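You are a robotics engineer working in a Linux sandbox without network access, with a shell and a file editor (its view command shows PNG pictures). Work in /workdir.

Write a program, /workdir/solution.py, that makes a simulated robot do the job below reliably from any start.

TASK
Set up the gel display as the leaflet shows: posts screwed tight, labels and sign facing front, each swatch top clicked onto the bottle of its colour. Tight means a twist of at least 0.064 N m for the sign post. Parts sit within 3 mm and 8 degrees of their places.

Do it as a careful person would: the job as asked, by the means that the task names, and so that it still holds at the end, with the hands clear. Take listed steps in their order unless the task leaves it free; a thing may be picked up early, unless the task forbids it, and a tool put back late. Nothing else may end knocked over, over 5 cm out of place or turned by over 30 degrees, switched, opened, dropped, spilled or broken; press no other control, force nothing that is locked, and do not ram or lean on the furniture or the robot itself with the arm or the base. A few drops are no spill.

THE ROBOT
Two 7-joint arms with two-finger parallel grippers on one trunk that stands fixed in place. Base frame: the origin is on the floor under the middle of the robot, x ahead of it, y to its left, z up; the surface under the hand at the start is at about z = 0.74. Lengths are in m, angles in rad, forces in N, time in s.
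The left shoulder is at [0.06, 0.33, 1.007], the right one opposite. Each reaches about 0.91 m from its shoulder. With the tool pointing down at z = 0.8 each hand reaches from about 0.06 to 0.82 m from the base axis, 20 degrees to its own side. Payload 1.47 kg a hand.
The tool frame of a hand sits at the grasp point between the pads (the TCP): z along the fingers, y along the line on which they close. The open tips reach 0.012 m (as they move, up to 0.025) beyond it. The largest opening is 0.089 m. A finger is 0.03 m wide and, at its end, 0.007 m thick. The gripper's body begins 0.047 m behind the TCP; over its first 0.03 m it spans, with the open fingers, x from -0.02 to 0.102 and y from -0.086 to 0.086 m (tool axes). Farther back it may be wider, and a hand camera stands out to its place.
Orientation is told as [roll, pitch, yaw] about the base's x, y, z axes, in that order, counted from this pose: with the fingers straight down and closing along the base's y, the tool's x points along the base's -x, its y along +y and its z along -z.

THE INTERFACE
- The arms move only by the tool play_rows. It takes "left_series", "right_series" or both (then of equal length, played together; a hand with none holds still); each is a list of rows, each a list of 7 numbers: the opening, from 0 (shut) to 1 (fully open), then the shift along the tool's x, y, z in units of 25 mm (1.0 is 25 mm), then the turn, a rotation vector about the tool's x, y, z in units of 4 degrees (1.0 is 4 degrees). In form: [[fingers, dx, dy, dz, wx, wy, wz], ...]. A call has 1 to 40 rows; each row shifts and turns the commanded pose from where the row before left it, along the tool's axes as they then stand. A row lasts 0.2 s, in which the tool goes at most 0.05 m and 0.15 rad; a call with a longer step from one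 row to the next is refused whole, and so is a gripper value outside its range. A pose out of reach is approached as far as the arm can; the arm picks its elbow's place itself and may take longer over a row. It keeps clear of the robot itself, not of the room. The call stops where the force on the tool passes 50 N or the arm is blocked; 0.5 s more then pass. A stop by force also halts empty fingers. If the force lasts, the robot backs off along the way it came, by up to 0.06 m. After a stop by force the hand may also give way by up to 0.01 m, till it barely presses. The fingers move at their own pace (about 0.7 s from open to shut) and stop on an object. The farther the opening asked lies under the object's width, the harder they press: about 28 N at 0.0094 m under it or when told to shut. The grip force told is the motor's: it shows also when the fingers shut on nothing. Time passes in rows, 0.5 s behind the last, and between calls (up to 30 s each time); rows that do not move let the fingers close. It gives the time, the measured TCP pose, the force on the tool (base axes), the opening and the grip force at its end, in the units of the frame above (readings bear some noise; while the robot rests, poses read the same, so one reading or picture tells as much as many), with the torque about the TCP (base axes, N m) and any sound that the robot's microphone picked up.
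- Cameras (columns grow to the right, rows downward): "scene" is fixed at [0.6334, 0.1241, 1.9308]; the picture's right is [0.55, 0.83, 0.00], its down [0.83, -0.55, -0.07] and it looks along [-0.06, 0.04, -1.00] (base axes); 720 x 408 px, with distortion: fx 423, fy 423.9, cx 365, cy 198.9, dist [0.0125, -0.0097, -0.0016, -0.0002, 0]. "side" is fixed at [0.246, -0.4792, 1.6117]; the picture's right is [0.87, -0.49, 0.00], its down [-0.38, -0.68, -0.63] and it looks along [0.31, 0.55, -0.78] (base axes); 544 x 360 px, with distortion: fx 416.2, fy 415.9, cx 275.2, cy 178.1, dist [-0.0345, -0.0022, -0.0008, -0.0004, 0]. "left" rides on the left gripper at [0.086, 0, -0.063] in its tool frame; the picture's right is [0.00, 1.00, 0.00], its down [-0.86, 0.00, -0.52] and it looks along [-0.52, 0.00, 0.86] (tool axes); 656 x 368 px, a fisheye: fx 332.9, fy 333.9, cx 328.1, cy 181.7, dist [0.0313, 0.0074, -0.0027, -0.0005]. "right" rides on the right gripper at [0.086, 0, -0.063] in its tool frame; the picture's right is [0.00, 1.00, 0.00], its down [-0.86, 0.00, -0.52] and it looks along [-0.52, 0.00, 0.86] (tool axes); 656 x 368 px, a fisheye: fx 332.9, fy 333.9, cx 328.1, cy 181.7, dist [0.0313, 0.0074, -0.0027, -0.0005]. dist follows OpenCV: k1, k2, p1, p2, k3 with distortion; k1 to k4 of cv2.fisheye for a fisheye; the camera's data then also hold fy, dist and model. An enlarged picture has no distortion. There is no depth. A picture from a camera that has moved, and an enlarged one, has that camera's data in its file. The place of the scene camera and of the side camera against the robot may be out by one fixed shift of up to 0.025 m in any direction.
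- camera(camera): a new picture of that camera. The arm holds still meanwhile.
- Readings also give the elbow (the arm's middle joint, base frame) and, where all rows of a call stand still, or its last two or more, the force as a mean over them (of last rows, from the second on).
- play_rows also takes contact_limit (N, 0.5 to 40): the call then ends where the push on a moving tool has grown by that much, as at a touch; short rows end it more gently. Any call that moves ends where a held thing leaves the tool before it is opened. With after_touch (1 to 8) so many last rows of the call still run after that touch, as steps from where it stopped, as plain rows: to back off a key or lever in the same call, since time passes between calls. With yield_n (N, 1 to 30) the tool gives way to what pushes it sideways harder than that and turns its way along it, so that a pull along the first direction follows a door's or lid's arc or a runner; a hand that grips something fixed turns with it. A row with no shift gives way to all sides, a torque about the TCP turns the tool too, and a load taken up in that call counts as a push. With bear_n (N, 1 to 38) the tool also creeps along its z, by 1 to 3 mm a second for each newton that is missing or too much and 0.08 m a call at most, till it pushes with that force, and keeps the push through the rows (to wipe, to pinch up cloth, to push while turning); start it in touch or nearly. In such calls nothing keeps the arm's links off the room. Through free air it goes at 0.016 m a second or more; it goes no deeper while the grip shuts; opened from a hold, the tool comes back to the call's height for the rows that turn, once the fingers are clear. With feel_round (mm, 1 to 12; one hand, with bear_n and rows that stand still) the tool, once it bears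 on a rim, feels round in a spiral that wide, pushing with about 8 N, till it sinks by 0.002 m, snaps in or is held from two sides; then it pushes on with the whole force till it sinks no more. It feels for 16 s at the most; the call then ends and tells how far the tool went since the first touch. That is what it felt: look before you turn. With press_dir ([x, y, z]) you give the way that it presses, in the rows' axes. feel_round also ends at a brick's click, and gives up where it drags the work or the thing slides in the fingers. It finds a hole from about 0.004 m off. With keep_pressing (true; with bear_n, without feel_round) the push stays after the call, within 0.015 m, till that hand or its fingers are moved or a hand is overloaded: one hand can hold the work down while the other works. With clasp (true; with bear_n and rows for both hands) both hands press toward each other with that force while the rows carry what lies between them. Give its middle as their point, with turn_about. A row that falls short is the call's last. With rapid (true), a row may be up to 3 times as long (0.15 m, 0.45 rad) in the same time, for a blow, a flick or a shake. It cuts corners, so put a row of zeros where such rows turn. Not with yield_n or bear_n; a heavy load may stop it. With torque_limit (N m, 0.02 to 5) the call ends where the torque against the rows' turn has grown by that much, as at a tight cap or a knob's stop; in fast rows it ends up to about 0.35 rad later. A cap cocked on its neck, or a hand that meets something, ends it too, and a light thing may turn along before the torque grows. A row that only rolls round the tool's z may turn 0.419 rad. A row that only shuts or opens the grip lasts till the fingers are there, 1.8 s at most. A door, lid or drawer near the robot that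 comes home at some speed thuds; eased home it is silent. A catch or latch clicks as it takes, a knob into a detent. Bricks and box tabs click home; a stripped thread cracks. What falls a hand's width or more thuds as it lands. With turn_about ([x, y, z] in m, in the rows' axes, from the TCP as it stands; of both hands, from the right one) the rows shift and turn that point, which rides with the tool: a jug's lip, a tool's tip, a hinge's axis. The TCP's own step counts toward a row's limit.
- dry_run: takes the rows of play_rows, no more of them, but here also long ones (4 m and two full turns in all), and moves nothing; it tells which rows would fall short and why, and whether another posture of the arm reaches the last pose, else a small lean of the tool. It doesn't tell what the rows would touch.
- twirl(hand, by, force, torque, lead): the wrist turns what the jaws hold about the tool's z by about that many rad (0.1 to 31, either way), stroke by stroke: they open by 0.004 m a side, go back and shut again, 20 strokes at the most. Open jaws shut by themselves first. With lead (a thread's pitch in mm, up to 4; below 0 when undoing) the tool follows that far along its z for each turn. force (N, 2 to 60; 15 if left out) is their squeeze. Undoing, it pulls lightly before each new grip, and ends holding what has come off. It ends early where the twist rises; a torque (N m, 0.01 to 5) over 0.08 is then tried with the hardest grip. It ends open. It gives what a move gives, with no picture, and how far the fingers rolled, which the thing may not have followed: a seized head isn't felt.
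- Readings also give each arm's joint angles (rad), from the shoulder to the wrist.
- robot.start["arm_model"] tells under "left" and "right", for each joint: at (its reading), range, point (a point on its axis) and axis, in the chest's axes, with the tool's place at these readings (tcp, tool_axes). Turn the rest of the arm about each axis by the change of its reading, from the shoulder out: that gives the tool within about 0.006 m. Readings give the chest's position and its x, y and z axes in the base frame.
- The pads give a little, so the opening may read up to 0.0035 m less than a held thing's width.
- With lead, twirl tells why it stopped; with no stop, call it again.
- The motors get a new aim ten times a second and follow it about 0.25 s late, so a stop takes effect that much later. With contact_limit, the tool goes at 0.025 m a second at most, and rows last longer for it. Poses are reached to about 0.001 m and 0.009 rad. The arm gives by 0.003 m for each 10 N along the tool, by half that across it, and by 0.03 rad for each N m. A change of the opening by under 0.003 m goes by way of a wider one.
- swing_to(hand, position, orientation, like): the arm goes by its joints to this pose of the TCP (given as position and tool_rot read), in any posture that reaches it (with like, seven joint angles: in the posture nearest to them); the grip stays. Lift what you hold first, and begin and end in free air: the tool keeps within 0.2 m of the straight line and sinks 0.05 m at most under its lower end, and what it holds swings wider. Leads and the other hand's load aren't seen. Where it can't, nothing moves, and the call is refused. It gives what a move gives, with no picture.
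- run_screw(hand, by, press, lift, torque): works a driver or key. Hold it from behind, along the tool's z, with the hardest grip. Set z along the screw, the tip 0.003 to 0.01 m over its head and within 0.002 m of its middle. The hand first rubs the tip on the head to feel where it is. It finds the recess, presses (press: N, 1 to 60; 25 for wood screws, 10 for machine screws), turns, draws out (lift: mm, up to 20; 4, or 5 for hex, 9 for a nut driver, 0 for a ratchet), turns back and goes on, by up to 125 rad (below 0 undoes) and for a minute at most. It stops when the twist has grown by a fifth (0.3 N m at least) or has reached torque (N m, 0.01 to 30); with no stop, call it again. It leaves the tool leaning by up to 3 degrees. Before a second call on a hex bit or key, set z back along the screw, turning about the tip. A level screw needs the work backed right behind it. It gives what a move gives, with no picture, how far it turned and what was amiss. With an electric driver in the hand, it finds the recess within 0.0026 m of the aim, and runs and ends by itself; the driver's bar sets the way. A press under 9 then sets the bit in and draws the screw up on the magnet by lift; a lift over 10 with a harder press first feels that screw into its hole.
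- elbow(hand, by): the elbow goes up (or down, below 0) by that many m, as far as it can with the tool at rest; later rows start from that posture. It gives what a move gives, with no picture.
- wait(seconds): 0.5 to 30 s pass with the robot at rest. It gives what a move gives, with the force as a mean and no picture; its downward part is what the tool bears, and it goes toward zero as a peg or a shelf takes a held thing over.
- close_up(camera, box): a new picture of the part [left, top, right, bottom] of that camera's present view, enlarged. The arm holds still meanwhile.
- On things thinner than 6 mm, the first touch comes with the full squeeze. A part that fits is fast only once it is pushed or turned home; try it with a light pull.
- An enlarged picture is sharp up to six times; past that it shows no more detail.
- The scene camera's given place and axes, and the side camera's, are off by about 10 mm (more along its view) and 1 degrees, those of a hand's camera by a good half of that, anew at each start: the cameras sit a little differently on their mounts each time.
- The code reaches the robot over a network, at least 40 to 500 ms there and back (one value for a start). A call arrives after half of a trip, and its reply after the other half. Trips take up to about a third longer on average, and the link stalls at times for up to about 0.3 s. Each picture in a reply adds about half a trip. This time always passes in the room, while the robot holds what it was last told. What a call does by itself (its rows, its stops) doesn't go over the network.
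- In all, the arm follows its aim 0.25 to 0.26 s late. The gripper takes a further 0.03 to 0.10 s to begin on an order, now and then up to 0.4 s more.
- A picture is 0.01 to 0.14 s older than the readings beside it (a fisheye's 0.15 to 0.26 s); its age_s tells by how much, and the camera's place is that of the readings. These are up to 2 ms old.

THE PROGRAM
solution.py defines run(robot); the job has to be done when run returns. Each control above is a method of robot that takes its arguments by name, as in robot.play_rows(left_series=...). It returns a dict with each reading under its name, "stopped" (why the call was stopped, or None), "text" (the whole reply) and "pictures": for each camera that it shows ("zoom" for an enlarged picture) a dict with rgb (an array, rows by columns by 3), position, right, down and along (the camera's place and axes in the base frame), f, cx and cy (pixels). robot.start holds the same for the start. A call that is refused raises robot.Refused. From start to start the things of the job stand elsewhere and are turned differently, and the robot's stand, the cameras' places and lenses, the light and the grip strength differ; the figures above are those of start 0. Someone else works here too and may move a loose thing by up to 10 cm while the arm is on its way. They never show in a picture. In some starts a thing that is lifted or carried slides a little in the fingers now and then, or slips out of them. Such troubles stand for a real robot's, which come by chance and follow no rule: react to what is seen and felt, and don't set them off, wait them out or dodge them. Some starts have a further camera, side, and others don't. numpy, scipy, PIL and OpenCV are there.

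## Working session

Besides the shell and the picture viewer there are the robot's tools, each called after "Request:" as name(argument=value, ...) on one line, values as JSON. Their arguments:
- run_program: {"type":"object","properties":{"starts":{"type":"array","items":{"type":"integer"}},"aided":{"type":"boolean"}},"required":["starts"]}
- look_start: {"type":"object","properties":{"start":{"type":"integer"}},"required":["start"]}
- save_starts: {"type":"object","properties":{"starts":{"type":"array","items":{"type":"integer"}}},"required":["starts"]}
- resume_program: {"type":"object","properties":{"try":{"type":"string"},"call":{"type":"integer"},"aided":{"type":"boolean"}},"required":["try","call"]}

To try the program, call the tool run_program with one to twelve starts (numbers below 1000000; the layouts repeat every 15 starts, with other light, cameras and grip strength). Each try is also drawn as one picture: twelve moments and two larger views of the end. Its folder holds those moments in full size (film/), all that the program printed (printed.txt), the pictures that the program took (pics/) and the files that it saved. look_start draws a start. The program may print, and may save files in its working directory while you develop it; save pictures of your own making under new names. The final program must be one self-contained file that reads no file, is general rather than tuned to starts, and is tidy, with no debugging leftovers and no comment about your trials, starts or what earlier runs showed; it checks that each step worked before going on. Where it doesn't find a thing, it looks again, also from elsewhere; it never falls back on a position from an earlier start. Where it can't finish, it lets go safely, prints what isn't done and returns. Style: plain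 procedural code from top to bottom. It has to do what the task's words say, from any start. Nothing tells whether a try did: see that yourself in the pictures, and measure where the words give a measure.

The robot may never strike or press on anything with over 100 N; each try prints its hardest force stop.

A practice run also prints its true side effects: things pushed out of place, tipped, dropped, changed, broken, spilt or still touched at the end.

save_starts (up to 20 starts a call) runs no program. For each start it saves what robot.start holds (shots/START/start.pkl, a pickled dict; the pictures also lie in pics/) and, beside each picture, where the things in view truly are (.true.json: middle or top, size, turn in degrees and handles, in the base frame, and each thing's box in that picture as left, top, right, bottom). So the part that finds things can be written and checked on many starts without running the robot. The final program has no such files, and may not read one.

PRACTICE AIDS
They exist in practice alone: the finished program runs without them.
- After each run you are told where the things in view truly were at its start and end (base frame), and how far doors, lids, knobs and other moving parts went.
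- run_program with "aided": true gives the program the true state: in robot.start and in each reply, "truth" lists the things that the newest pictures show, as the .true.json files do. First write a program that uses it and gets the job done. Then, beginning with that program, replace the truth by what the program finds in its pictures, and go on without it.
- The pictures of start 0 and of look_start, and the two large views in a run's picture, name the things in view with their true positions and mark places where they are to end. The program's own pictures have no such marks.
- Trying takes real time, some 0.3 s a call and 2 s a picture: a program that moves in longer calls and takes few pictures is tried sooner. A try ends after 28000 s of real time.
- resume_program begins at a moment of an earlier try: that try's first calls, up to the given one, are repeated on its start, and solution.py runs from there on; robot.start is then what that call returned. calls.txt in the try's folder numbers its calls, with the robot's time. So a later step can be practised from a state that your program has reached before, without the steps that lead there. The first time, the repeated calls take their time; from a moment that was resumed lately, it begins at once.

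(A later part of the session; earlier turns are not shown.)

```bash
cd /workdir && ls && cat build.sh && wc -l s?_*.py && sed -n 330,470p s5_job.py
```

```text
ba.py
base.py
build.sh
dbg.py
debug.txt
dev.py
dv.sh
e1.py
e10.py
e11.py
e12.py
e13.py
e14.py
e15.py
e2.py
e3.py
e4.py
e5.py
e6.py
e7.py
e8.py
e9.py
ed.py
fallen.pkl
fallen2.pkl
genlay.py
grid.py
layouts.pkl
layouts2.pkl
maps.py
meas.py
mock.py
mock2.py
mont.py
old
p1.py
p2.py
p3.py
p4.py
p5.py
p6.py
p7.py
p8.py
pics
pr.sh
pv.py
runs
s1_geom.py
s2_vision.py
s3_motion.py
s4_find.py
s5_job.py
shares.py
shots
sol_mock.py
solution.py
start0
t1.py
t10.py
t11.py
t12.py
t13.py
t14.py
t15.py
t16.py
t17.py
t18.py
t19.py
t2.py
t20.py
t21.py
t22.py
t23.py
t24.py
t25.py
t26.py
t27.py
t28.py
t29.py
t3.py
t30.py
t31.pkl
t31.py
t32.py
t33.py
t34.pkl
t34.py
t35.py
t36.py
t37.py
t38.py
t39.py
t4.py
t40.py
t41.py
t42.py
t43.py
t44.py
t45.py
t46.py
t47.py
t48.py
t49.py
t5.py
t50.py
t51.pkl
t51.py
t52.py
t53.py
t54.py
t55.py
t6.py
t7.py
t8.py
t9.py
x1.py
#!/bin/bash
cd /workdir; cat s1_geom.py s2_vision.py s3_motion.py s4_find.py s5_job.py "$@" > solution.py; python3 -m pyflakes solution.py 2>/dev/null; python3 -c "import solution"
  234 s1_geom.py
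  245 s2_vision.py
  330 s3_motion.py
  503 s4_find.py
  706 s5_job.py
 2018 total
def let_go(robot, hand):
    """Opens the fingers and draws them back."""
    arm, load = ARMS[hand], ARMS[hand]['load']
    PARTS[load['name']] = carried(hand)
    arm['load'] = None
    open_to(robot, hand, load['way']['opening'])
    line(robot, hand, PARTS[load['name']] @ standoff(load['name'], inv(load['pose'])), 0.008)


def set_down(robot, hand, T, margin=0.005):
    """Puts the load on the table, feeling its way down."""
    load = ARMS[hand]['load']
    travel(robot, hand, tool_for(hand, shifted(T, (SLIDE[kind_of(load['name'])] + margin) * UP)))
    held, share, _ = fit_load(robot, hand, [hand])
    if share > HELD:
        load['pose'] = held if apart(held, load['pose'])[0] > 2.2 * MM else load['pose']
    lower(robot, hand, T, 2.0)
    open_to(robot, hand, ARMS[hand]['width'] + 4 * MM)
    let_go(robot, hand)
    if lean_of(T) < 1:
        PARTS[load['name']] = standing(*PARTS[load['name']][:2, 3], yaw_of(T))


def move_aside(robot, name, keep_clear=()):
    """Stands a small part on a free place of the table. Tells whether a grip was found for that."""
    hand = nearer_hand(robot, PARTS[name][:3, 3])
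    if name not in FITTED:
        inspect(robot, hand, name)
    found = choose(robot, hand, name, [], keep_clear)
    if found:
        hand, way, place, _ = found
        FITTED[:] = [other for other in FITTED if other != name]
        pick_up(robot, hand, name, way)
        set_down(robot, hand, place)
    return bool(found)


def walls(name, *but):
    """The solids round a part, without those that it rests on."""
    foot = lowest(solids_of(name))
    return [body for body in surroundings(name, *but) if body['corners'][:, 2].max() > foot + 4 * MM]


def roll_clear(robot, name):
    """Lays the shut fingers on a fallen part and draws it into the open. Tells whether they got at it."""
    body, around = solids_of(name), walls(name)
    away = max(ring(1, 0) / MM, key=lambda way: gap(placed(body, pose(0.02 * way)), around, 0.05))
    x, y = (body[0]['middle'] - 6 * MM * away)[:2]
    start = standing(x, y, np.arctan2(away[1], away[0]), max(piece['corners'][:, 2].max() for piece in body))
    ways = [grip(0, 0, 0, spin + turn, tilt, shift=0) for spin, turn, tilt in
            itertools.product((0, np.pi), (0, 0.4, -0.4), (0, 0.15, -0.15, 0.3, -0.3, 0.45, -0.45))]
    for hand in sorted(HANDS, key=lambda hand: apart(ARMS[hand]['pose'], start)[0]):
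        rest(robot, other_hand(hand))
        onward = [way for _, way in usable(hand, name, ways, shifted(start, 0.036 * away - 5 * MM * UP), MM)]
        for _, way in usable(hand, name, onward, start, MM):
            arm = ARMS[hand]
            open_to(robot, hand, 0)
            travel(robot, hand, shifted(start, 0.01 * UP) @ way['pose'])
            press(robot, hand, 2)
            press(robot, hand, 2, rows_between(arm['pose'], shifted(arm['pose'], 0.036 * away), 2 * MM) + still(2))
            PARTS[name] = shifted(PARTS[name], 0.02 * away)
            line(robot, hand, shifted(arm['pose'], 0.04 * UP), 0.005)
            open_to(robot, hand, 0.04)
            return True
    return False


def make_room(robot, name):
    """Draws a part off what it has fallen against, or moves away the nearest bottle or top that is not yet clicked."""
    movable = [other for other in PARTS if kind_of(other) in ('bottle', 'top') and other != name
               and f'{colour_of(other)} top' not in FITTED]
    if leans(PARTS[name]) and gap(solids_of(name), walls(name, *movable)) < 0.025 and roll_clear(robot, name):
        return
    gaps = {other: gap(solids_of(other), solids_of(name), 0.1) for other in movable}
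    for other in sorted(gaps, key=gaps.get):
        if gaps[other] < (0.03 if other in FITTED else 0.1):
            if move_aside(robot, other, placed([rod(None, 70, -50, 100)], pose(PARTS[name][:3, 3]))):
                return
    raise Setback(f'no grip was found for the {name}')


def on_display(name):
    """Whether a small part has fallen on the plinth or the riser."""
    return (name in PARTS and kind_of(name) in SMALL and not at_place(name)
            and support(middle_of(kind_of(name), PARTS[name]), 'holder') > TABLE_Z)


def clear_display(robot):
    for name in open_steps():
        while on_display(name):
            if not move_aside(robot, name):
                make_room(robot, name)


# ---------------------------------------------------------------- bringing the plinth within reach

PLINTH_GYRATION = 0.085


def flat_points(points):
    points = np.asarray(points)
    return points[..., 0] + 1j * points[..., 1]


def strain(middle, way):
    """By how much a plinth lies out of the upright reach of either hand, or too near; places are complex numbers."""
    ends = middle[..., None] + way[..., None] * flat_points([*STUDS, (-93, FRONT_Y), (93, FRONT_Y)]) * MM
    corners = middle[..., None] + way[..., None] * flat_points(oblong(140, 76, 0))
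    far = np.max([abs(ends - flat_points(SHOULDER[hand])).max(-1) for hand in HANDS], 0)
    return np.maximum(far - 0.665, 0.285 - corners.real.min(-1))


def plan_pull():
    """A peg and a path along which to pull it, with the plinth's poses on the way and the small parts in it."""
    P = PARTS['plinth']
    options = list(itertools.product(flat_points(PEGS) * MM, np.arange(0.33, 0.62, 0.015),
                                     np.arange(-0.15, 0.16, 0.015), (-0.6, -0.3, 0, 0.3, 0.6)))
    peg, x, y, bend = np.array(options).T
    way = np.full(len(peg), np.exp(1j * yaw_of(P)))
    start = flat_points(P[:3, 3]) + way * peg
    k = np.linspace(0, 1, 25)[:, None]
    path = start + (x + 1j * y - start) * (k + 1j * bend * k * (1 - k))
    ways = [way]
    for step in np.diff(path, axis=0):
        moment = (np.conj(ways[-1] * peg) * step).imag
        ways.append(ways[-1] * np.exp(1j * moment / (PLINTH_GYRATION ** 2 + abs(peg) ** 2)))
    ways = np.array(ways)
    middles = path - ways * peg
    cost = abs(np.diff(path, axis=0)).sum(0) + 20 * np.maximum(0, strain(middles[-1], ways[-1]) + 0.015)
    in_way = {}
    for name in PARTS.keys() - {'plinth'}:
        corners = flat_points(box_of(name)[::2][[0, 1, 3, 2, 0]])
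        small = kind_of(name) in ('bottle', 'top')
        outline = corners[:4].mean(keepdims=True) if small else np.linspace(corners[:-1], corners[1:], 9).ravel()
        local = (outline[:, None, None] - middles) / ways
        clear = np.hypot(np.maximum(abs(local.real) - 0.14, 0), np.maximum(abs(local.imag) - 0.076, 0)).min(0)
        touches = (clear < np.minimum(clear[0] - 3 * MM, 0.04 if small else 0.02)).any(0)
        if small:
            in_way[name] = touches | (clear[-1] < 0.03)
        cost = cost + (0.15 * in_way[name] if small else 10 * touches)
    pick = cost.argmin()
```

```bash
cd /workdir && cat e15.py && cat dbg.py && ls runs | tail -20
```

```text
# practice only: lay tops against the plinth's wall and recover them
def work(robot):
    bring_plinth(robot)
    names = sorted((n for n in PARTS if 'top' in n), key=lambda n: PARTS[n][0, 3])[:3]
    for i, name in enumerate(names * 2):
        if not attempt(trial, robot, i, name):
            for h in HANDS: free_hand(robot, h)
            survey(robot)
def trial(robot, i, name):
    if 1:
        P = PARTS['plinth']; spots = []
        for side in range(4):
            n = apply(spun(yaw_of(P) + side * np.pi / 2), (1, 0, 0)); al = np.cross(UP, n); hw, hl = (.14, .076)[side % 2], (.076, .14)[side % 2]
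            for s in (0, .04, -.04):
                p = P[:3, 3] + n * (hw + .03) + al * s
                if .33 < p[0] < .57 and abs(p[1]) < .16 and gap(placed([rod(None, 40, 0, 30)], pose(p + .02 * n)), surroundings('plinth', name)) > .01: spots.append((side, p, n, al))
        side, p, n, al = spots[(3 * i + i // 2) % len(spots)]; al = al * (1, -1)[i % 2]
        hand = nearer_hand(robot, PARTS[name][:3, 3]); assert inspect(robot, hand, name); found = None
        for _, way in usable(hand, name, [w for w in grips('top') if w['tilt'] > .8], PARTS[name]):
            back, across = -way['pose'][:3, 2], way['pose'][:3, 1]; over = across * (1 if np.cross(back, UP) @ across > 0 else -1)
            Q = shifted(resting('top', pose(turn=1.42 * over)), 8 * MM * UP)
            for s in (al, -al):
                T = standing(*(p + .012 * n)[:2], np.arctan2(s[1], s[0]) - np.arctan2(Q[1, 2], Q[0, 2])) @ Q
                if not found and usable(hand, name, [settled(way)], T, 0): found = way, T
        assert found, 'no way to lay'
        pick_up(robot, hand, name, found[0]); set_down(robot, hand, found[1])
        def push(a, b, **k):
            d = unit(b - a); G = min((standing(*a[:2], np.arctan2(d[1], d[0]) + s, a[2] + .025) @ pose(turn=(0, np.pi, 0)) for s in (np.pi / 2, -np.pi / 2)), key=lambda G: abs(roll_of(hand, G)))
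            open_to(robot, hand, 0); travel(robot, hand, G)
            play(robot, hand, rows_between(G, shifted(G, b - a), .003) + still(2), contact_limit=3); line(robot, hand, shifted(ARMS[hand]['pose'], .05 * UP - .004 * d)); open_to(robot, hand, .04)
        assert measure_fallen(robot, hand, name) and leans(PARTS[name]), 'stands'; m = middle_of('top', PARTS[name]); m[2] = TABLE_Z + .005
        m = m + .003 * unit(PARTS[name][:3, 2] * (1, 1, 0)); g = (m - p) @ n + .03
        push(m + .04 * n, m - (g - .0335) * n); PARTS[name] = shifted(PARTS[name], -(g - .013) * n)
        assert measure_fallen(robot, hand, name)
        say('LAID', name, 'side', side, 'gap', round(1000 * gap(solids_of(name), walls(name)), 1), 'axis.n', round(PARTS[name][:3, 2] @ n, 2), _p(PARTS[name]))
        assert leans(PARTS[name]); roll_clear(robot, name); assert not inspect(robot, hand, name)
        say('AFTER gap', round(1000 * gap(solids_of(name), walls(name), .1), 1), 'axis.n', round(PARTS[name][:3, 2] @ n, 2), _p(PARTS[name]))
        for _ in range(4):
            try:
                if move_aside(robot, name): say('RECOVERED', _p(PARTS[name])); break
                say(' gap', round(1000 * gap(solids_of(name), walls(name)), 1), 'axis.n', round(PARTS[name][:3, 2] @ n, 2)); make_room(robot, name)
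            except _Setback:
                for h in HANDS: free_hand(robot, h)
                survey(robot)
STEPS_DONE = []
_carry = carry_on
def carry_on(robot):
    if not STEPS_DONE: STEPS_DONE.append(0); _carry(robot)
_wrap('roll_clear', after=lambda r, robot, name: say('ROLLED', r))


# ======== development hooks (not part of the final program)
import pickle as _pk, time as _time, sys as _sys, traceback as _tb
np.set_printoptions(precision=4, suppress=True, linewidth=200)
LOG = []; TRUTH = {}; _F = open('debug.txt', 'w'); _N = [0, 0.0, 0]
def say(*a): print(f'{_N[0]:4d} {_N[1]:6.1f}', *a, file=_F, flush=True)
def _truth(reply):
    seen = {}
    for t in reply.get('truth') or []:
        k = seen[t['name']] = seen.get(t['name'], -1) + 1
        TRUTH[t['name'] + (str(k) if t['name'] == 'sign post' else '')] = t
def _chain(depth=2):
    fr = _sys._getframe(depth); chain = []
    while fr and fr.f_code.co_name != 'run' and len(chain) < 9:
        if not fr.f_code.co_name.startswith(('<', '_')): chain.append(fr.f_code.co_name)
        fr = fr.f_back
    return chain
def _p(T): return f'({T[0,3]*1000:.1f} {T[1,3]*1000:.1f} {T[2,3]*1000:.1f} y{np.degrees(yaw_of(T)):.1f} l{np.degrees(lean_of(T)):.1f})'
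CMD = {}
def _read(r, h):
    T = pose(r[h + '_position']); T[:3, :3] = Rotation.from_euler('xyz', r[h + '_tool_rot']).as_matrix() @ DOWN; return T
def _track(name, kw, r):
    if name in ('close_up', 'camera', 'wait'): return
    for h in HANDS:
        if name == 'play_rows' and h + '_series' in kw and h in CMD and not r['stopped'] and 'bear_n' not in kw:
            for row in kw[h + '_series']: CMD[h] = CMD[h] @ pose(np.array(row[1:4]) * .025, np.array(row[4:]) * np.radians(4))
            c = _chain()
            if 'close_on' in c and 'open_to' not in c: D = inv(CMD[h]) @ _read(r, h); CMD['e'] = CMD.get('e', [])[-1:] + [(D[:3, 3] * 1000).round(1)]
        elif h + '_series' in kw or kw.get('hand') == h: CMD[h] = _read(r, h)
class _Spy:
    def __init__(self, robot): self._r = robot; self.start = robot.start; self.Refused = robot.Refused; _truth(robot.start)
    def __getattr__(self, name):
        f = getattr(self._r, name)
        def call(**kw):
            _N[0] += 1
            r = f(**kw); _truth(r); _track(name, kw, r); _N[1] = r.get('t', _N[1])
            if name == 'close_up':
                _N[2] += 1
                LOG.append(dict(n=_N[0], camera=kw['camera'], chain=_chain(), truth=dict(TRUTH), fits=[], fitted=list(FITTED),
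                                arms={h: dict(a, load=a['load'] and dict(a['load'])) for h, a in ARMS.items()}, parts=dict(PARTS), scene=SCENE['error']))
            elif r.get('stopped') or r.get('heard') or name in ('twirl', 'elbow', 'swing_to') or any(k in kw for k in ('bear_n', 'contact_limit')):
                h = kw.get('hand') or ('left' if 'left_series' in kw else 'right')
                say(' ', name, '<'.join(_chain()[:3]), {k: v for k, v in kw.items() if 'series' not in k and k not in ('position', 'orientation', 'like', 'press_dir', 'hand')},
                    'z', r[h + '_position'][2], 'F', r[h + '_contact_force'], 'w', r[h + '_width'], *(f'{k}={str(v)[:90]}' for k, v in r.items() if v and (k in ('stopped', 'heard', 'fingers rolled') or 'since' in k)),
                    *([np.array(r[h + '_joint angles']).round(1)] if name in ('elbow', 'swing_to') else []))
            return r
        return call
def _wrap(name, before=None, after=None):
    f = globals()[name]
    def g(*a, **k):
        if before: before(*a, **k)
        r = f(*a, **k)
        if after: after(r, *a, **k)
        return r
    g.__code__ = g.__code__.replace(co_name='_w'); globals()[name] = g
def _true(name):
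    k = kind_of(name); P = PARTS.get(name)
    c = [t for n, t in TRUTH.items() if k in n.rstrip('01').split()[-1:] and (k not in ('bottle', 'top') or n.split()[0] == name.split()[0])]
    if not c or P is None: return ''
    t = min(c, key=lambda t: norm(np.array(t['centre'][:2]) - P[:2, 3]))
    return f"true ({t['centre'][0]*1000:.0f} {t['centre'][1]*1000:.0f} {t['foot_top_z'][0]*1000:.0f} y{t['yaw']:.0f} l{t['tilt']:.0f})"
def _refined(r, kind, views, T, *a, **k):
    c = _chain(3)
    if c[0] in ('search', 'nail_side', 'fallen_pose') or c[:2] == ['best', 'search']: return
    if c[0] == 'best': c = c[1:]
    if c[0] == 'fallen_pose': return
    if 'audit' in c and c[0] != 'audit' and r[1] > .85 and apart(r[0], T)[0] < .002 and apart(r[0], T)[1] < .07: LOG[-1]['fits'].append((kind, r[0])); return
    LOG[-1]['fits'].append((kind, r[0])); say('  refine', c[0], kind, f'pic{_N[2]} share {r[1]:.2f} d', ((r[0] - T)[:3, 3] * 1000).round(1), f'{np.degrees(apart(r[0], T)[1]):.1f}')
_wrap('refine', after=_refined)
_wrap('align', after=lambda r, *a: _chain(3)[0] not in ('refine', 'fit_load') and say('  align', _chain(3)[0], f'pic{_N[2]} share {r[1]:.2f} p', (r[0] * 1000).round(1)))
_wrap('inspect', after=lambda r, robot, hand, name: say(' inspected', name, _p(PARTS[name]), _true(name)))
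_wrap('calibrate', after=lambda r, robot, hand: say('calibrated', hand, _p(PARTS['plinth']), _true('plinth')))
_wrap('close_on', before=lambda robot, hand, name, way: say(' close_on', hand, name, f"cost {np.degrees(way['cost']):.0f} roll {roll_of(hand, PARTS[name] @ way['pose']):.2f}"),
      after=lambda r, robot, hand, name, way: say('  width', ARMS[hand]['width'], 'err', ((ARMS[hand]['pose'] - PARTS[name] @ way['pose'])[:3, 3] * 1000).round(1), 'lag', *CMD.get('e', [])))
def _loaded(r, robot, hand, eyes, *a):
    ld = ARMS[hand]['load']; C = ARMS[hand]['pose'] @ r[0]; n = ld['name']
    for l in LOG[-len(eyes):]: l['fits'].append((kind_of(n), C))
    try: o = off_goal(n, C); o = f'off {o[0]*1000:.1f} {o[1]*1000:.1f} {np.degrees(o[2]):.1f}' if o[0] < .05 else ''
    except KeyError: o = ''
    t = [t for m, t in TRUTH.items() if kind_of(n) in m and (kind_of(n) not in ('bottle', 'top') or m.split()[0] == n.split()[0])]
    mid = apply(C, box_of(n, np.eye(4)).mean(0))
    if t: t = min(t, key=lambda t: norm(t['centre'] - mid)); o += f" true-fit {((t['centre'] - mid) @ ARMS[hand]['pose'][:3, :3] * 1000).round(1)}"
    say(f'  load pic{_N[2]} share {r[1]:.2f} d', ((r[0] - ld['pose'])[:3, 3] * 1000).round(1), f"{np.degrees(apart(r[0], ld['pose'])[1]):.1f}", o)
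_wrap('fit_load', after=_loaded)
_wrap('install', before=lambda robot, name: say('INSTALL', name), after=lambda r, robot, name: say(' done', name, _p(PARTS[name]), _true(name)))
_wrap('move_aside', before=lambda robot, name, *a: say('ASIDE', name))
_wrap('set_down', before=lambda robot, hand, T, *a: say(' set_down', _p(T)))
_wrap('pull', before=lambda robot, peg, poses: say('PULL', _p(poses[0]), _p(poses[-1])))
_wrap('find_all', after=lambda r, view, names: say('found', 'missing', [n for n in names if n not in PARTS], 'plinth' in PARTS and _p(PARTS['plinth'])))
def _fallen(r, views, name):
    say('  fallen', f'pic{_N[2]} share {r[1]:.2f}', r[0] is not None and _p(r[0]))
    for l in LOG[-3:]: l['fits'] += [(kind_of(name), r[0])] if r[0] is not None else []
_wrap('fallen_pose', after=_fallen)
_wrap('plan_rescue', after=lambda r, hand, name, *a: say('  rescue', hand, r and f"w {r[0]['width']} tilt {np.degrees(r[0]['tilt']):.0f} -> {_p(r[1])}"))
_wrap('adjust', before=lambda robot, name: say('ADJUST', name))
_wrap('make_room', before=lambda robot, name: say('ROOM', name))
_wrap('audit', after=lambda r, robot: say('AUDIT there', len(r), 'fitted', len(FITTED)))
_attempt = attempt
def attempt(step, *a):
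    def traced(*a):
        try: step(*a)
        except Exception as e:
            if not isinstance(e, _Setback): say('ERROR', _tb.format_exc())
            raise
    return _attempt(traced, *a)
_Setback = Setback
class Setback(_Setback):
    def __init__(self, text):
        super().__init__(text)
        if _chain()[0] != 'plan': say('SETBACK', text, '<'.join(_chain()))
_run = run
def run(robot):
    t0 = _time.process_time()
    try: _run(_Spy(robot))
    except Exception as e:
        say(_tb.format_exc()); print('ERROR', repr(e))
    finally:
        _pk.dump(LOG, open('log.pkl', 'wb')); say('cpu', round(_time.process_time() - t0))
030_start132
031_start200
031_start201
031_start202
031_start203
031_start204
031_start205
031_start206
031_start207
031_start208
031_start209
031_start210
031_start211
032_start133
032_start134
032_start135
033_start136
033_start137
034_start138
035_start139
```

```bash
cd /workdir && cat s3_motion.py
```

```text
# ---------------------------------------------------------------- the robot

HANDS = ('left', 'right')
SIDE = {'left': 1, 'right': -1}
SHOULDER = {hand: np.array([0.06, 0.33 * SIDE[hand], 1.007]) for hand in HANDS}
DOWN = np.diag([-1.0, 1.0, -1.0])
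MOUNT = pose((0.086, 0, -0.063), (0, -0.542, 0)) @ pose(turn=(0, 0, np.pi / 2))
FULL_OPENING = 0.0885
FULL_STRETCH = 0.632
FULL_ROLL = 2.7

# How far a load may slide down in the fingers and still be held.
SLIDE = {'post': 0.036, 'riser': 0.026, 'bottle': 0.024, 'top': 0.011, 'sign': 0.023}

ARMS = {}     # hand: its pose, opening, camera error and load
PARTS = {}    # name: pose of each thing that stands somewhere


class Setback(Exception):
    """A step did not go as it should."""


def kind_of(name):
    return name.split()[-1]


@functools.cache
def gripper(width):
    """The solids of a hand in its tool frame, for an opening in whole mm; the first two are its camera."""
    half = width / 2
    tip = np.interp(width, (22, 44, 66, 89), (25, 23, 19, 12))
    apex_y, apex_z = np.interp(width, (0, 22, 89), (52, 62, 86)), np.interp(width, (0, 22, 89), (-40, -45, -70))
    solids = [block(None, (72, 111), (-15, 15), (-102, -56)), block(None, (30, 95), (-15, 15), (-135, -95)),
              solid(None, oblong(25, 52, -45), oblong(38, 52, -152)), rod(None, 46, -300, -152),
              block(None, (-58, -25), (-20, 20), (-122, -78))]
    for s in (-1, 1):
        link = ((half, tip - 43), (half + 18, tip - 38), (apex_y, apex_z), (apex_y - 5, apex_z - 15), (30, -100))
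        solids += [block(None, (-15.5, 15.5), (s * half, s * (half + 7)), (tip - 43, tip)),
                   block(None, (-9, 9), (s * half, s * (half + 14)), (tip - 55, tip - 10)),
                   solid(None, np.array([(x, s * y, z) for x in (-9, 9) for y, z in link]) * MM)]
    return solids


WRIST, FOREARM = [rod(None, 47, -65, 65)], [rod(None, 43, 0, 250)]


def pointing(origin, way):
    """A pose whose z points along a way that is not upright."""
    return pose(origin, unit(np.cross(UP, way)) * np.arccos(unit(way)[2]))


def hand_solids(hand, T, width, load=None):
    """The solids of a hand at the pose T, with its wrist, its forearm and its load."""
    way = outward(hand, T[:3, 3], T[:3, 2])[0]
    wrist = T[:3, 3] - 0.247 * T[:3, 2] - 0.076 * way
    solids = (placed(gripper(int(round(width / MM))), T) + placed(WRIST, pointing(wrist, np.cross(T[:3, 2], way)))
              + placed(FOREARM, pointing(wrist, SHOULDER[hand] + 0.15 * UP - wrist)))
    return solids + placed(SHAPES[kind_of(load['name'])]['solids'], T @ load['pose']) if load else solids


def solids_of(name):
    return placed(SHAPES[kind_of(name)]['solids'], PARTS[name])


def box_of(name, T=None):
    """The corners of the box round a thing, where it is or at another pose."""
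    corners = np.vstack([body['corners'] for body in SHAPES[kind_of(name)]['solids']])
    return apply(PARTS[name] if T is None else T, list(itertools.product(*zip(corners.min(0), corners.max(0)))))


def surroundings(*but):
    """The solids of all that stands on the table, but for the named things."""
    return [body for name in PARTS if name not in but for body in solids_of(name)]


def obstacles(hand, *but):
    other = ARMS[other_hand(hand)]
    return surroundings(*but) + hand_solids(other_hand(hand), other['pose'], other['width'], other['load'])


def other_hand(hand):
    return HANDS[hand == 'left']


def lowest(solids):
    return min(body['corners'][:, 2].min() for body in solids)


def outward(hand, position, axis):
    """The way across the tool's axis that leads from the shoulder, and how far the arm is stretched."""
    wrist = position - 0.247 * axis - SHOULDER[hand]
    across = wrist - (wrist @ axis) * axis
    return unit(across), np.hypot(norm(across) - 0.076, wrist @ axis)


def roll_of(hand, T):
    """The last joint's angle, as the turn of the tool's x away from the outward way."""
    way = outward(hand, T[:3, 3], T[:3, 2])[0]
    return np.arctan2(-way @ T[:3, 1], way @ T[:3, 0])


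def tool_pose(hand, position, axis, roll):
    axis = unit(np.array(axis, float))
    way = outward(hand, np.array(position, float), axis)[0]
    T = pose(position)
    T[:3, :3] = np.c_[way, np.cross(axis, way), axis]
    return T @ pose(turn=(0, 0, roll))


def reachable(hand, T):
    wrist = T[:3, 3] - 0.247 * T[:3, 2]
    return (outward(hand, T[:3, 3], T[:3, 2])[1] < FULL_STRETCH and abs(roll_of(hand, T)) < FULL_ROLL
            and wrist[0] > 0.18 and norm((wrist - SHOULDER[hand])[:2]) > 0.24 and abs(wrist[1]) < 0.72)


def note(reply):
    for hand in HANDS:
        T = pose(reply[hand + '_position'])
        T[:3, :3] = Rotation.from_euler('xyz', reply[hand + '_tool_rot']).as_matrix() @ DOWN
        ARMS[hand].update(pose=T @ ARMS[hand]['drift'], width=reply[hand + '_width'],
                          joints=reply[hand + '_joint angles'])
    return reply


def rows_between(A, B, step, turn=0.13):
    """Rows of play_rows, without the opening, that lead straight from one pose to another."""
    spin, shift = turn_of(inv(A) @ B), B[:3, 3] - A[:3, 3]
    count = max(1, int(np.ceil(max(norm(shift) / step, norm(spin) / turn))))
    return [np.r_[shift @ (A @ pose(turn=spin * k / count))[:3, :3] / 0.025, spin / np.radians(4)] / count
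            for k in range(count)]


def still(count):
    return [np.zeros(6)] * count


def play(robot, hand, rows, **options):
    rows = [[ARMS[hand]['opening'], *map(float, row)] for row in rows]
    for first in range(0, len(rows), 40):
        reply = note(robot.play_rows(**{hand + '_series': rows[first:first + 40]}, **options))
        if reply['stopped']:
            break
    return reply


def move(robot, hand, rows):
    """Plays rows through free air."""
    reply = play(robot, hand, rows + still(2))
    if reply['stopped']:
        raise Setback(f"the {hand} hand was stopped: {reply['stopped']}")
    return reply


def line(robot, hand, goal, step=0.015):
    return move(robot, hand, rows_between(ARMS[hand]['pose'], goal, step, 0.07))


def open_to(robot, hand, width):
    ARMS[hand]['opening'] = float(min(1.0, width / FULL_OPENING))
    return play(robot, hand, still(3))


def leg(hand, A, B):
    """Poses from A to B that stay within reach and don't wind up the last joint."""
    ends = [np.r_[T[:3, 3], T[:3, 2], roll_of(hand, T)] for T in (A, B)]
    change = ends[1] - ends[0]
    sweep = abs(change[6]) + norm(change[3:6]) + 3 * norm(change[:2])
    poses = []
    for k in np.linspace(0, 1, 2 + int(max(norm(change[:3]) / 0.03, sweep / 0.13))):
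        position, axis, roll = np.split(ends[0] + k * change, (3, 6))
        while outward(hand, position, unit(axis))[1] > FULL_STRETCH + 0.003:
            position = position + 0.003 * unit((SHOULDER[hand] - position) * (1, 1, 0))
        poses.append(tool_pose(hand, position, axis, roll[0]))
    return poses


def route(hand, goal):
    """The lowest way up, across and down to the goal on which hand and load keep clear."""
    arm = ARMS[hand]
    start, around = arm['pose'], obstacles(hand)

    def clear(poses, margin, floor):
        for T in poses:
            solids = hand_solids(hand, T, arm['width'], arm['load'])
            if lowest(solids) < floor or gap(solids, around, margin) < margin:
                return False
        return True

    slack = min(2 * MM, gap(hand_solids(hand, start, arm['width'], arm['load']), around) - MM)
    far = norm((goal - start)[:2, 3]) > 0.03
    floor, slide = TABLE_Z + (0.085 if far else 0.01), SLIDE[kind_of(arm['load']['name'])] if far and arm['load'] else 0
    for berth, height in itertools.product((0.015, 0.005), np.arange(max(start[2, 3], goal[2, 3]), 1.25, 0.02)):
        up, down = (shifted(T, UP * (height - T[2, 3])) for T in (start, goal))
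        rise, cross, sink = leg(hand, start, up), leg(hand, up, down), leg(hand, down, goal)
        slid = [shifted(T, -slide * UP) for T in cross if slide]
        if (clear(cross, berth, floor) and clear(slid, 2 * MM, TABLE_Z)
                and clear(rise[1:], slack, TABLE_Z) and clear(sink[:-1], 2 * MM, TABLE_Z)):
            return rise, cross, sink
    raise Setback(f'no free way for the {hand} hand')


def posture_for(hand, T):
    """Joint angles near those that reach a pose with the elbow up and the wrist unwound."""
    way = T[:3, 3] - 0.247 * T[:3, 2] - SHOULDER[hand]
    return np.array([-SIDE[hand] * np.arctan2(way[1], way[0]), -0.4, 0, 2.1, 0, 1.4, -SIDE[hand] * roll_of(hand, T)])


def astray(hand):
    """How far the elbow has wandered sideways, told by the last joint."""
    return abs(ARMS[hand]['joints'][6] - posture_for(hand, ARMS[hand]['pose'])[6])


def twisted(hand, by=0.8):
    """Whether the upper arm has rolled over."""
    return abs(ARMS[hand]['joints'][2]) > by


def travel(robot, hand, goal, slack=0.012):
    """Takes the hand to a pose in free air, over whatever stands between."""
    if astray(hand) > 0.35 and not twisted(hand, np.pi / 2):
        note(robot.elbow(hand=hand, by=0.3))
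    rows, here = [], ARMS[hand]['pose']
    for poses, step in zip(route(hand, goal), (0.02, 0.04, 0.02)):
        for T in poses:
            if norm(T - here).max() > 1e-6:
                rows += rows_between(here, T, 0.012 if apart(T, goal)[0] < 0.02 else step, 0.145)
                here = T
        rows += still(1 if rows else 0)
    move(robot, hand, rows)
    shift, turn = apart(ARMS[hand]['pose'], goal)
    if shift > slack or turn > 7 * slack:
        raise Setback(f'the {hand} hand did not get to its place')


def swing(robot, hand, goal):
    """Takes the empty hand to a pose by its joints."""
    angles = Rotation.from_matrix(goal[:3, :3] @ DOWN).as_euler('xyz')
    note(robot.swing_to(hand=hand, position=goal[:3, 3].tolist(), orientation=angles.tolist(),
                        like=posture_for(hand, goal).tolist()))


def rest_pose(hand):
    return tool_pose(hand, (0.23, 0.56 * SIDE[hand], 1.02), -UP, 0.0)


def rest(robot, hand):
    """Takes the hand out of the way of the work and of the scene camera."""
    if apart(ARMS[hand]['pose'], rest_pose(hand))[0] > 0.02:
        travel(robot, hand, rest_pose(hand), 0.1)
    if twisted(hand):
        swing(robot, hand, rest_pose(hand))


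# ---------------------------------------------------------------- taking pictures


def raw_pixels(lens, points):
    """Where points, given in a camera's frame, lie in its plain picture."""
    K = np.array([[lens['f'], 0, lens['cx']], [0, lens.get('fy', lens['f']), lens['cy']], [0, 0, 1.0]])
    points = np.maximum(points, (-9, -9, 0.005))[:, None]
    model = cv2.fisheye if lens.get('model') == 'fisheye' else cv2
    distortion = np.array(lens.get('dist', np.zeros(5)), float)
    return model.projectPoints(points, np.zeros(3), np.zeros(3), K, distortion)[0][:, 0]


def close_up(robot, camera, box):
    picture = robot.close_up(camera=camera, box=[int(v) for v in box])['pictures']['zoom']
    return {'rgb': picture['rgb'].astype(np.float32) / 255, 'f': picture['f'], 'screens': [],
            'centre': np.array([picture['cx'], picture['cy']]), 'given': camera_pose(picture)}


def look(robot, hand, points, border=0.01):
    """An enlarged picture of these points by a hand's camera, from where the hand is."""
    arm, lens = ARMS[hand], robot.start['pictures'][hand]
    seen = apply(inv(arm['pose'] @ MOUNT @ arm['error']), points)
    uv, size = raw_pixels(lens, seen), np.array(lens['rgb'].shape[1::-1])
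    half = np.maximum(np.ptp(uv, axis=0) / 2 + border * lens['f'] / norm(seen).min(), 55)
    half = np.minimum(half, (0.36 * size[0], size[1] / 2))
    middle = np.clip((uv.min(0) + uv.max(0)) / 2, half, size - half)
    view = close_up(robot, hand, np.r_[middle - half, middle + half])
    tool = view['given'] @ inv(MOUNT)
    arm.update(pose=tool, drift=arm['drift'] @ inv(arm['pose']) @ tool)
    other = ARMS[other_hand(hand)]
    screens = hand_solids(hand, tool, arm['width'])[2:] + hand_solids(other_hand(hand), other['pose'], other['width'])
    return dict(view, pose=view['given'] @ arm['error'], screens=screens, grey=arm['grey'])


def viewpoint(hand, points, distance, slant, bearing=None, roll=None, but=()):
    """A tool pose from which the hand's camera sees the points.

    It wants the camera at this distance and slant from the upright, and where given at this
    bearing from the points and with this roll of the last joint, and settles for the nearest.
    """
    arm, target = ARMS[hand], (points.min(0) + points.max(0)) / 2
    away = unit((target - SHOULDER[hand]) * (1, 1, 0))
    rolls = np.linspace(-2.6, 2.6, 21)
    options = list(itertools.product((0, 0.25, 0.5, 0.75), rolls))
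    turns = np.array([tool_pose(hand, target, np.sin(tilt) * away - np.cos(tilt) * UP, r) for tilt, r in options])
    tilts, rolled = np.array(options).T
    weight, roll = (0.12, roll_of(hand, arm['pose'])) if roll is None else (1.5, roll)
    own_cost = 2 * tilts + weight * abs(rolled - roll)
    candidates = []
    for b, more, far in itertools.product(np.arange(24) * np.pi / 12, (0, 0.25), (1, 1.4)):
        b += bearing or 0
        ray = np.array([np.sin(slant + more) * np.cos(b), np.sin(slant + more) * np.sin(b), np.cos(slant + more)])
        eye = target + far * distance * ray
        seen = -ray @ (turns @ MOUNT)[:, :3, :3]
        cost = own_cost + 2 * np.arccos(seen[:, 2]) + 3 * more + 2 * (far - 1)
        cost += 0 if bearing is None else 2 * abs(wrap(b - bearing))
        fits = (abs(seen[:, 0]) < 0.7 * seen[:, 2]) & (abs(seen[:, 1]) < 0.4 * seen[:, 2])
        candidates += [(cost[k], k, eye) for k in np.flatnonzero(fits)]
    around, screens, most, found = obstacles(hand), surroundings(*but), 0, None
    for _, k, eye in sorted(candidates, key=lambda c: c[0]):
        T = shifted(turns[k], eye - (turns[k] @ MOUNT)[:3, 3])
        if not reachable(hand, T):
            continue
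        solids = hand_solids(hand, T, arm['width'])
        if lowest(solids) < TABLE_Z + 0.04 or gap(solids, around) < 0.02:
            continue
        seen = apply(inv(T @ MOUNT), points)
        framed = (abs(seen[:, :2]) < seen[:, 2:] * (1.1, 0.56)).all(1)
        share = np.mean(framed & ~hidden(eye, points, solids[2:] + screens, -MM))
        if share > 0.85:
            return T
        if share > most + 0.05:
            most, found = share, T
    if found is None:
        raise Setback(f'no place to look from for the {hand} hand')
    return found
```

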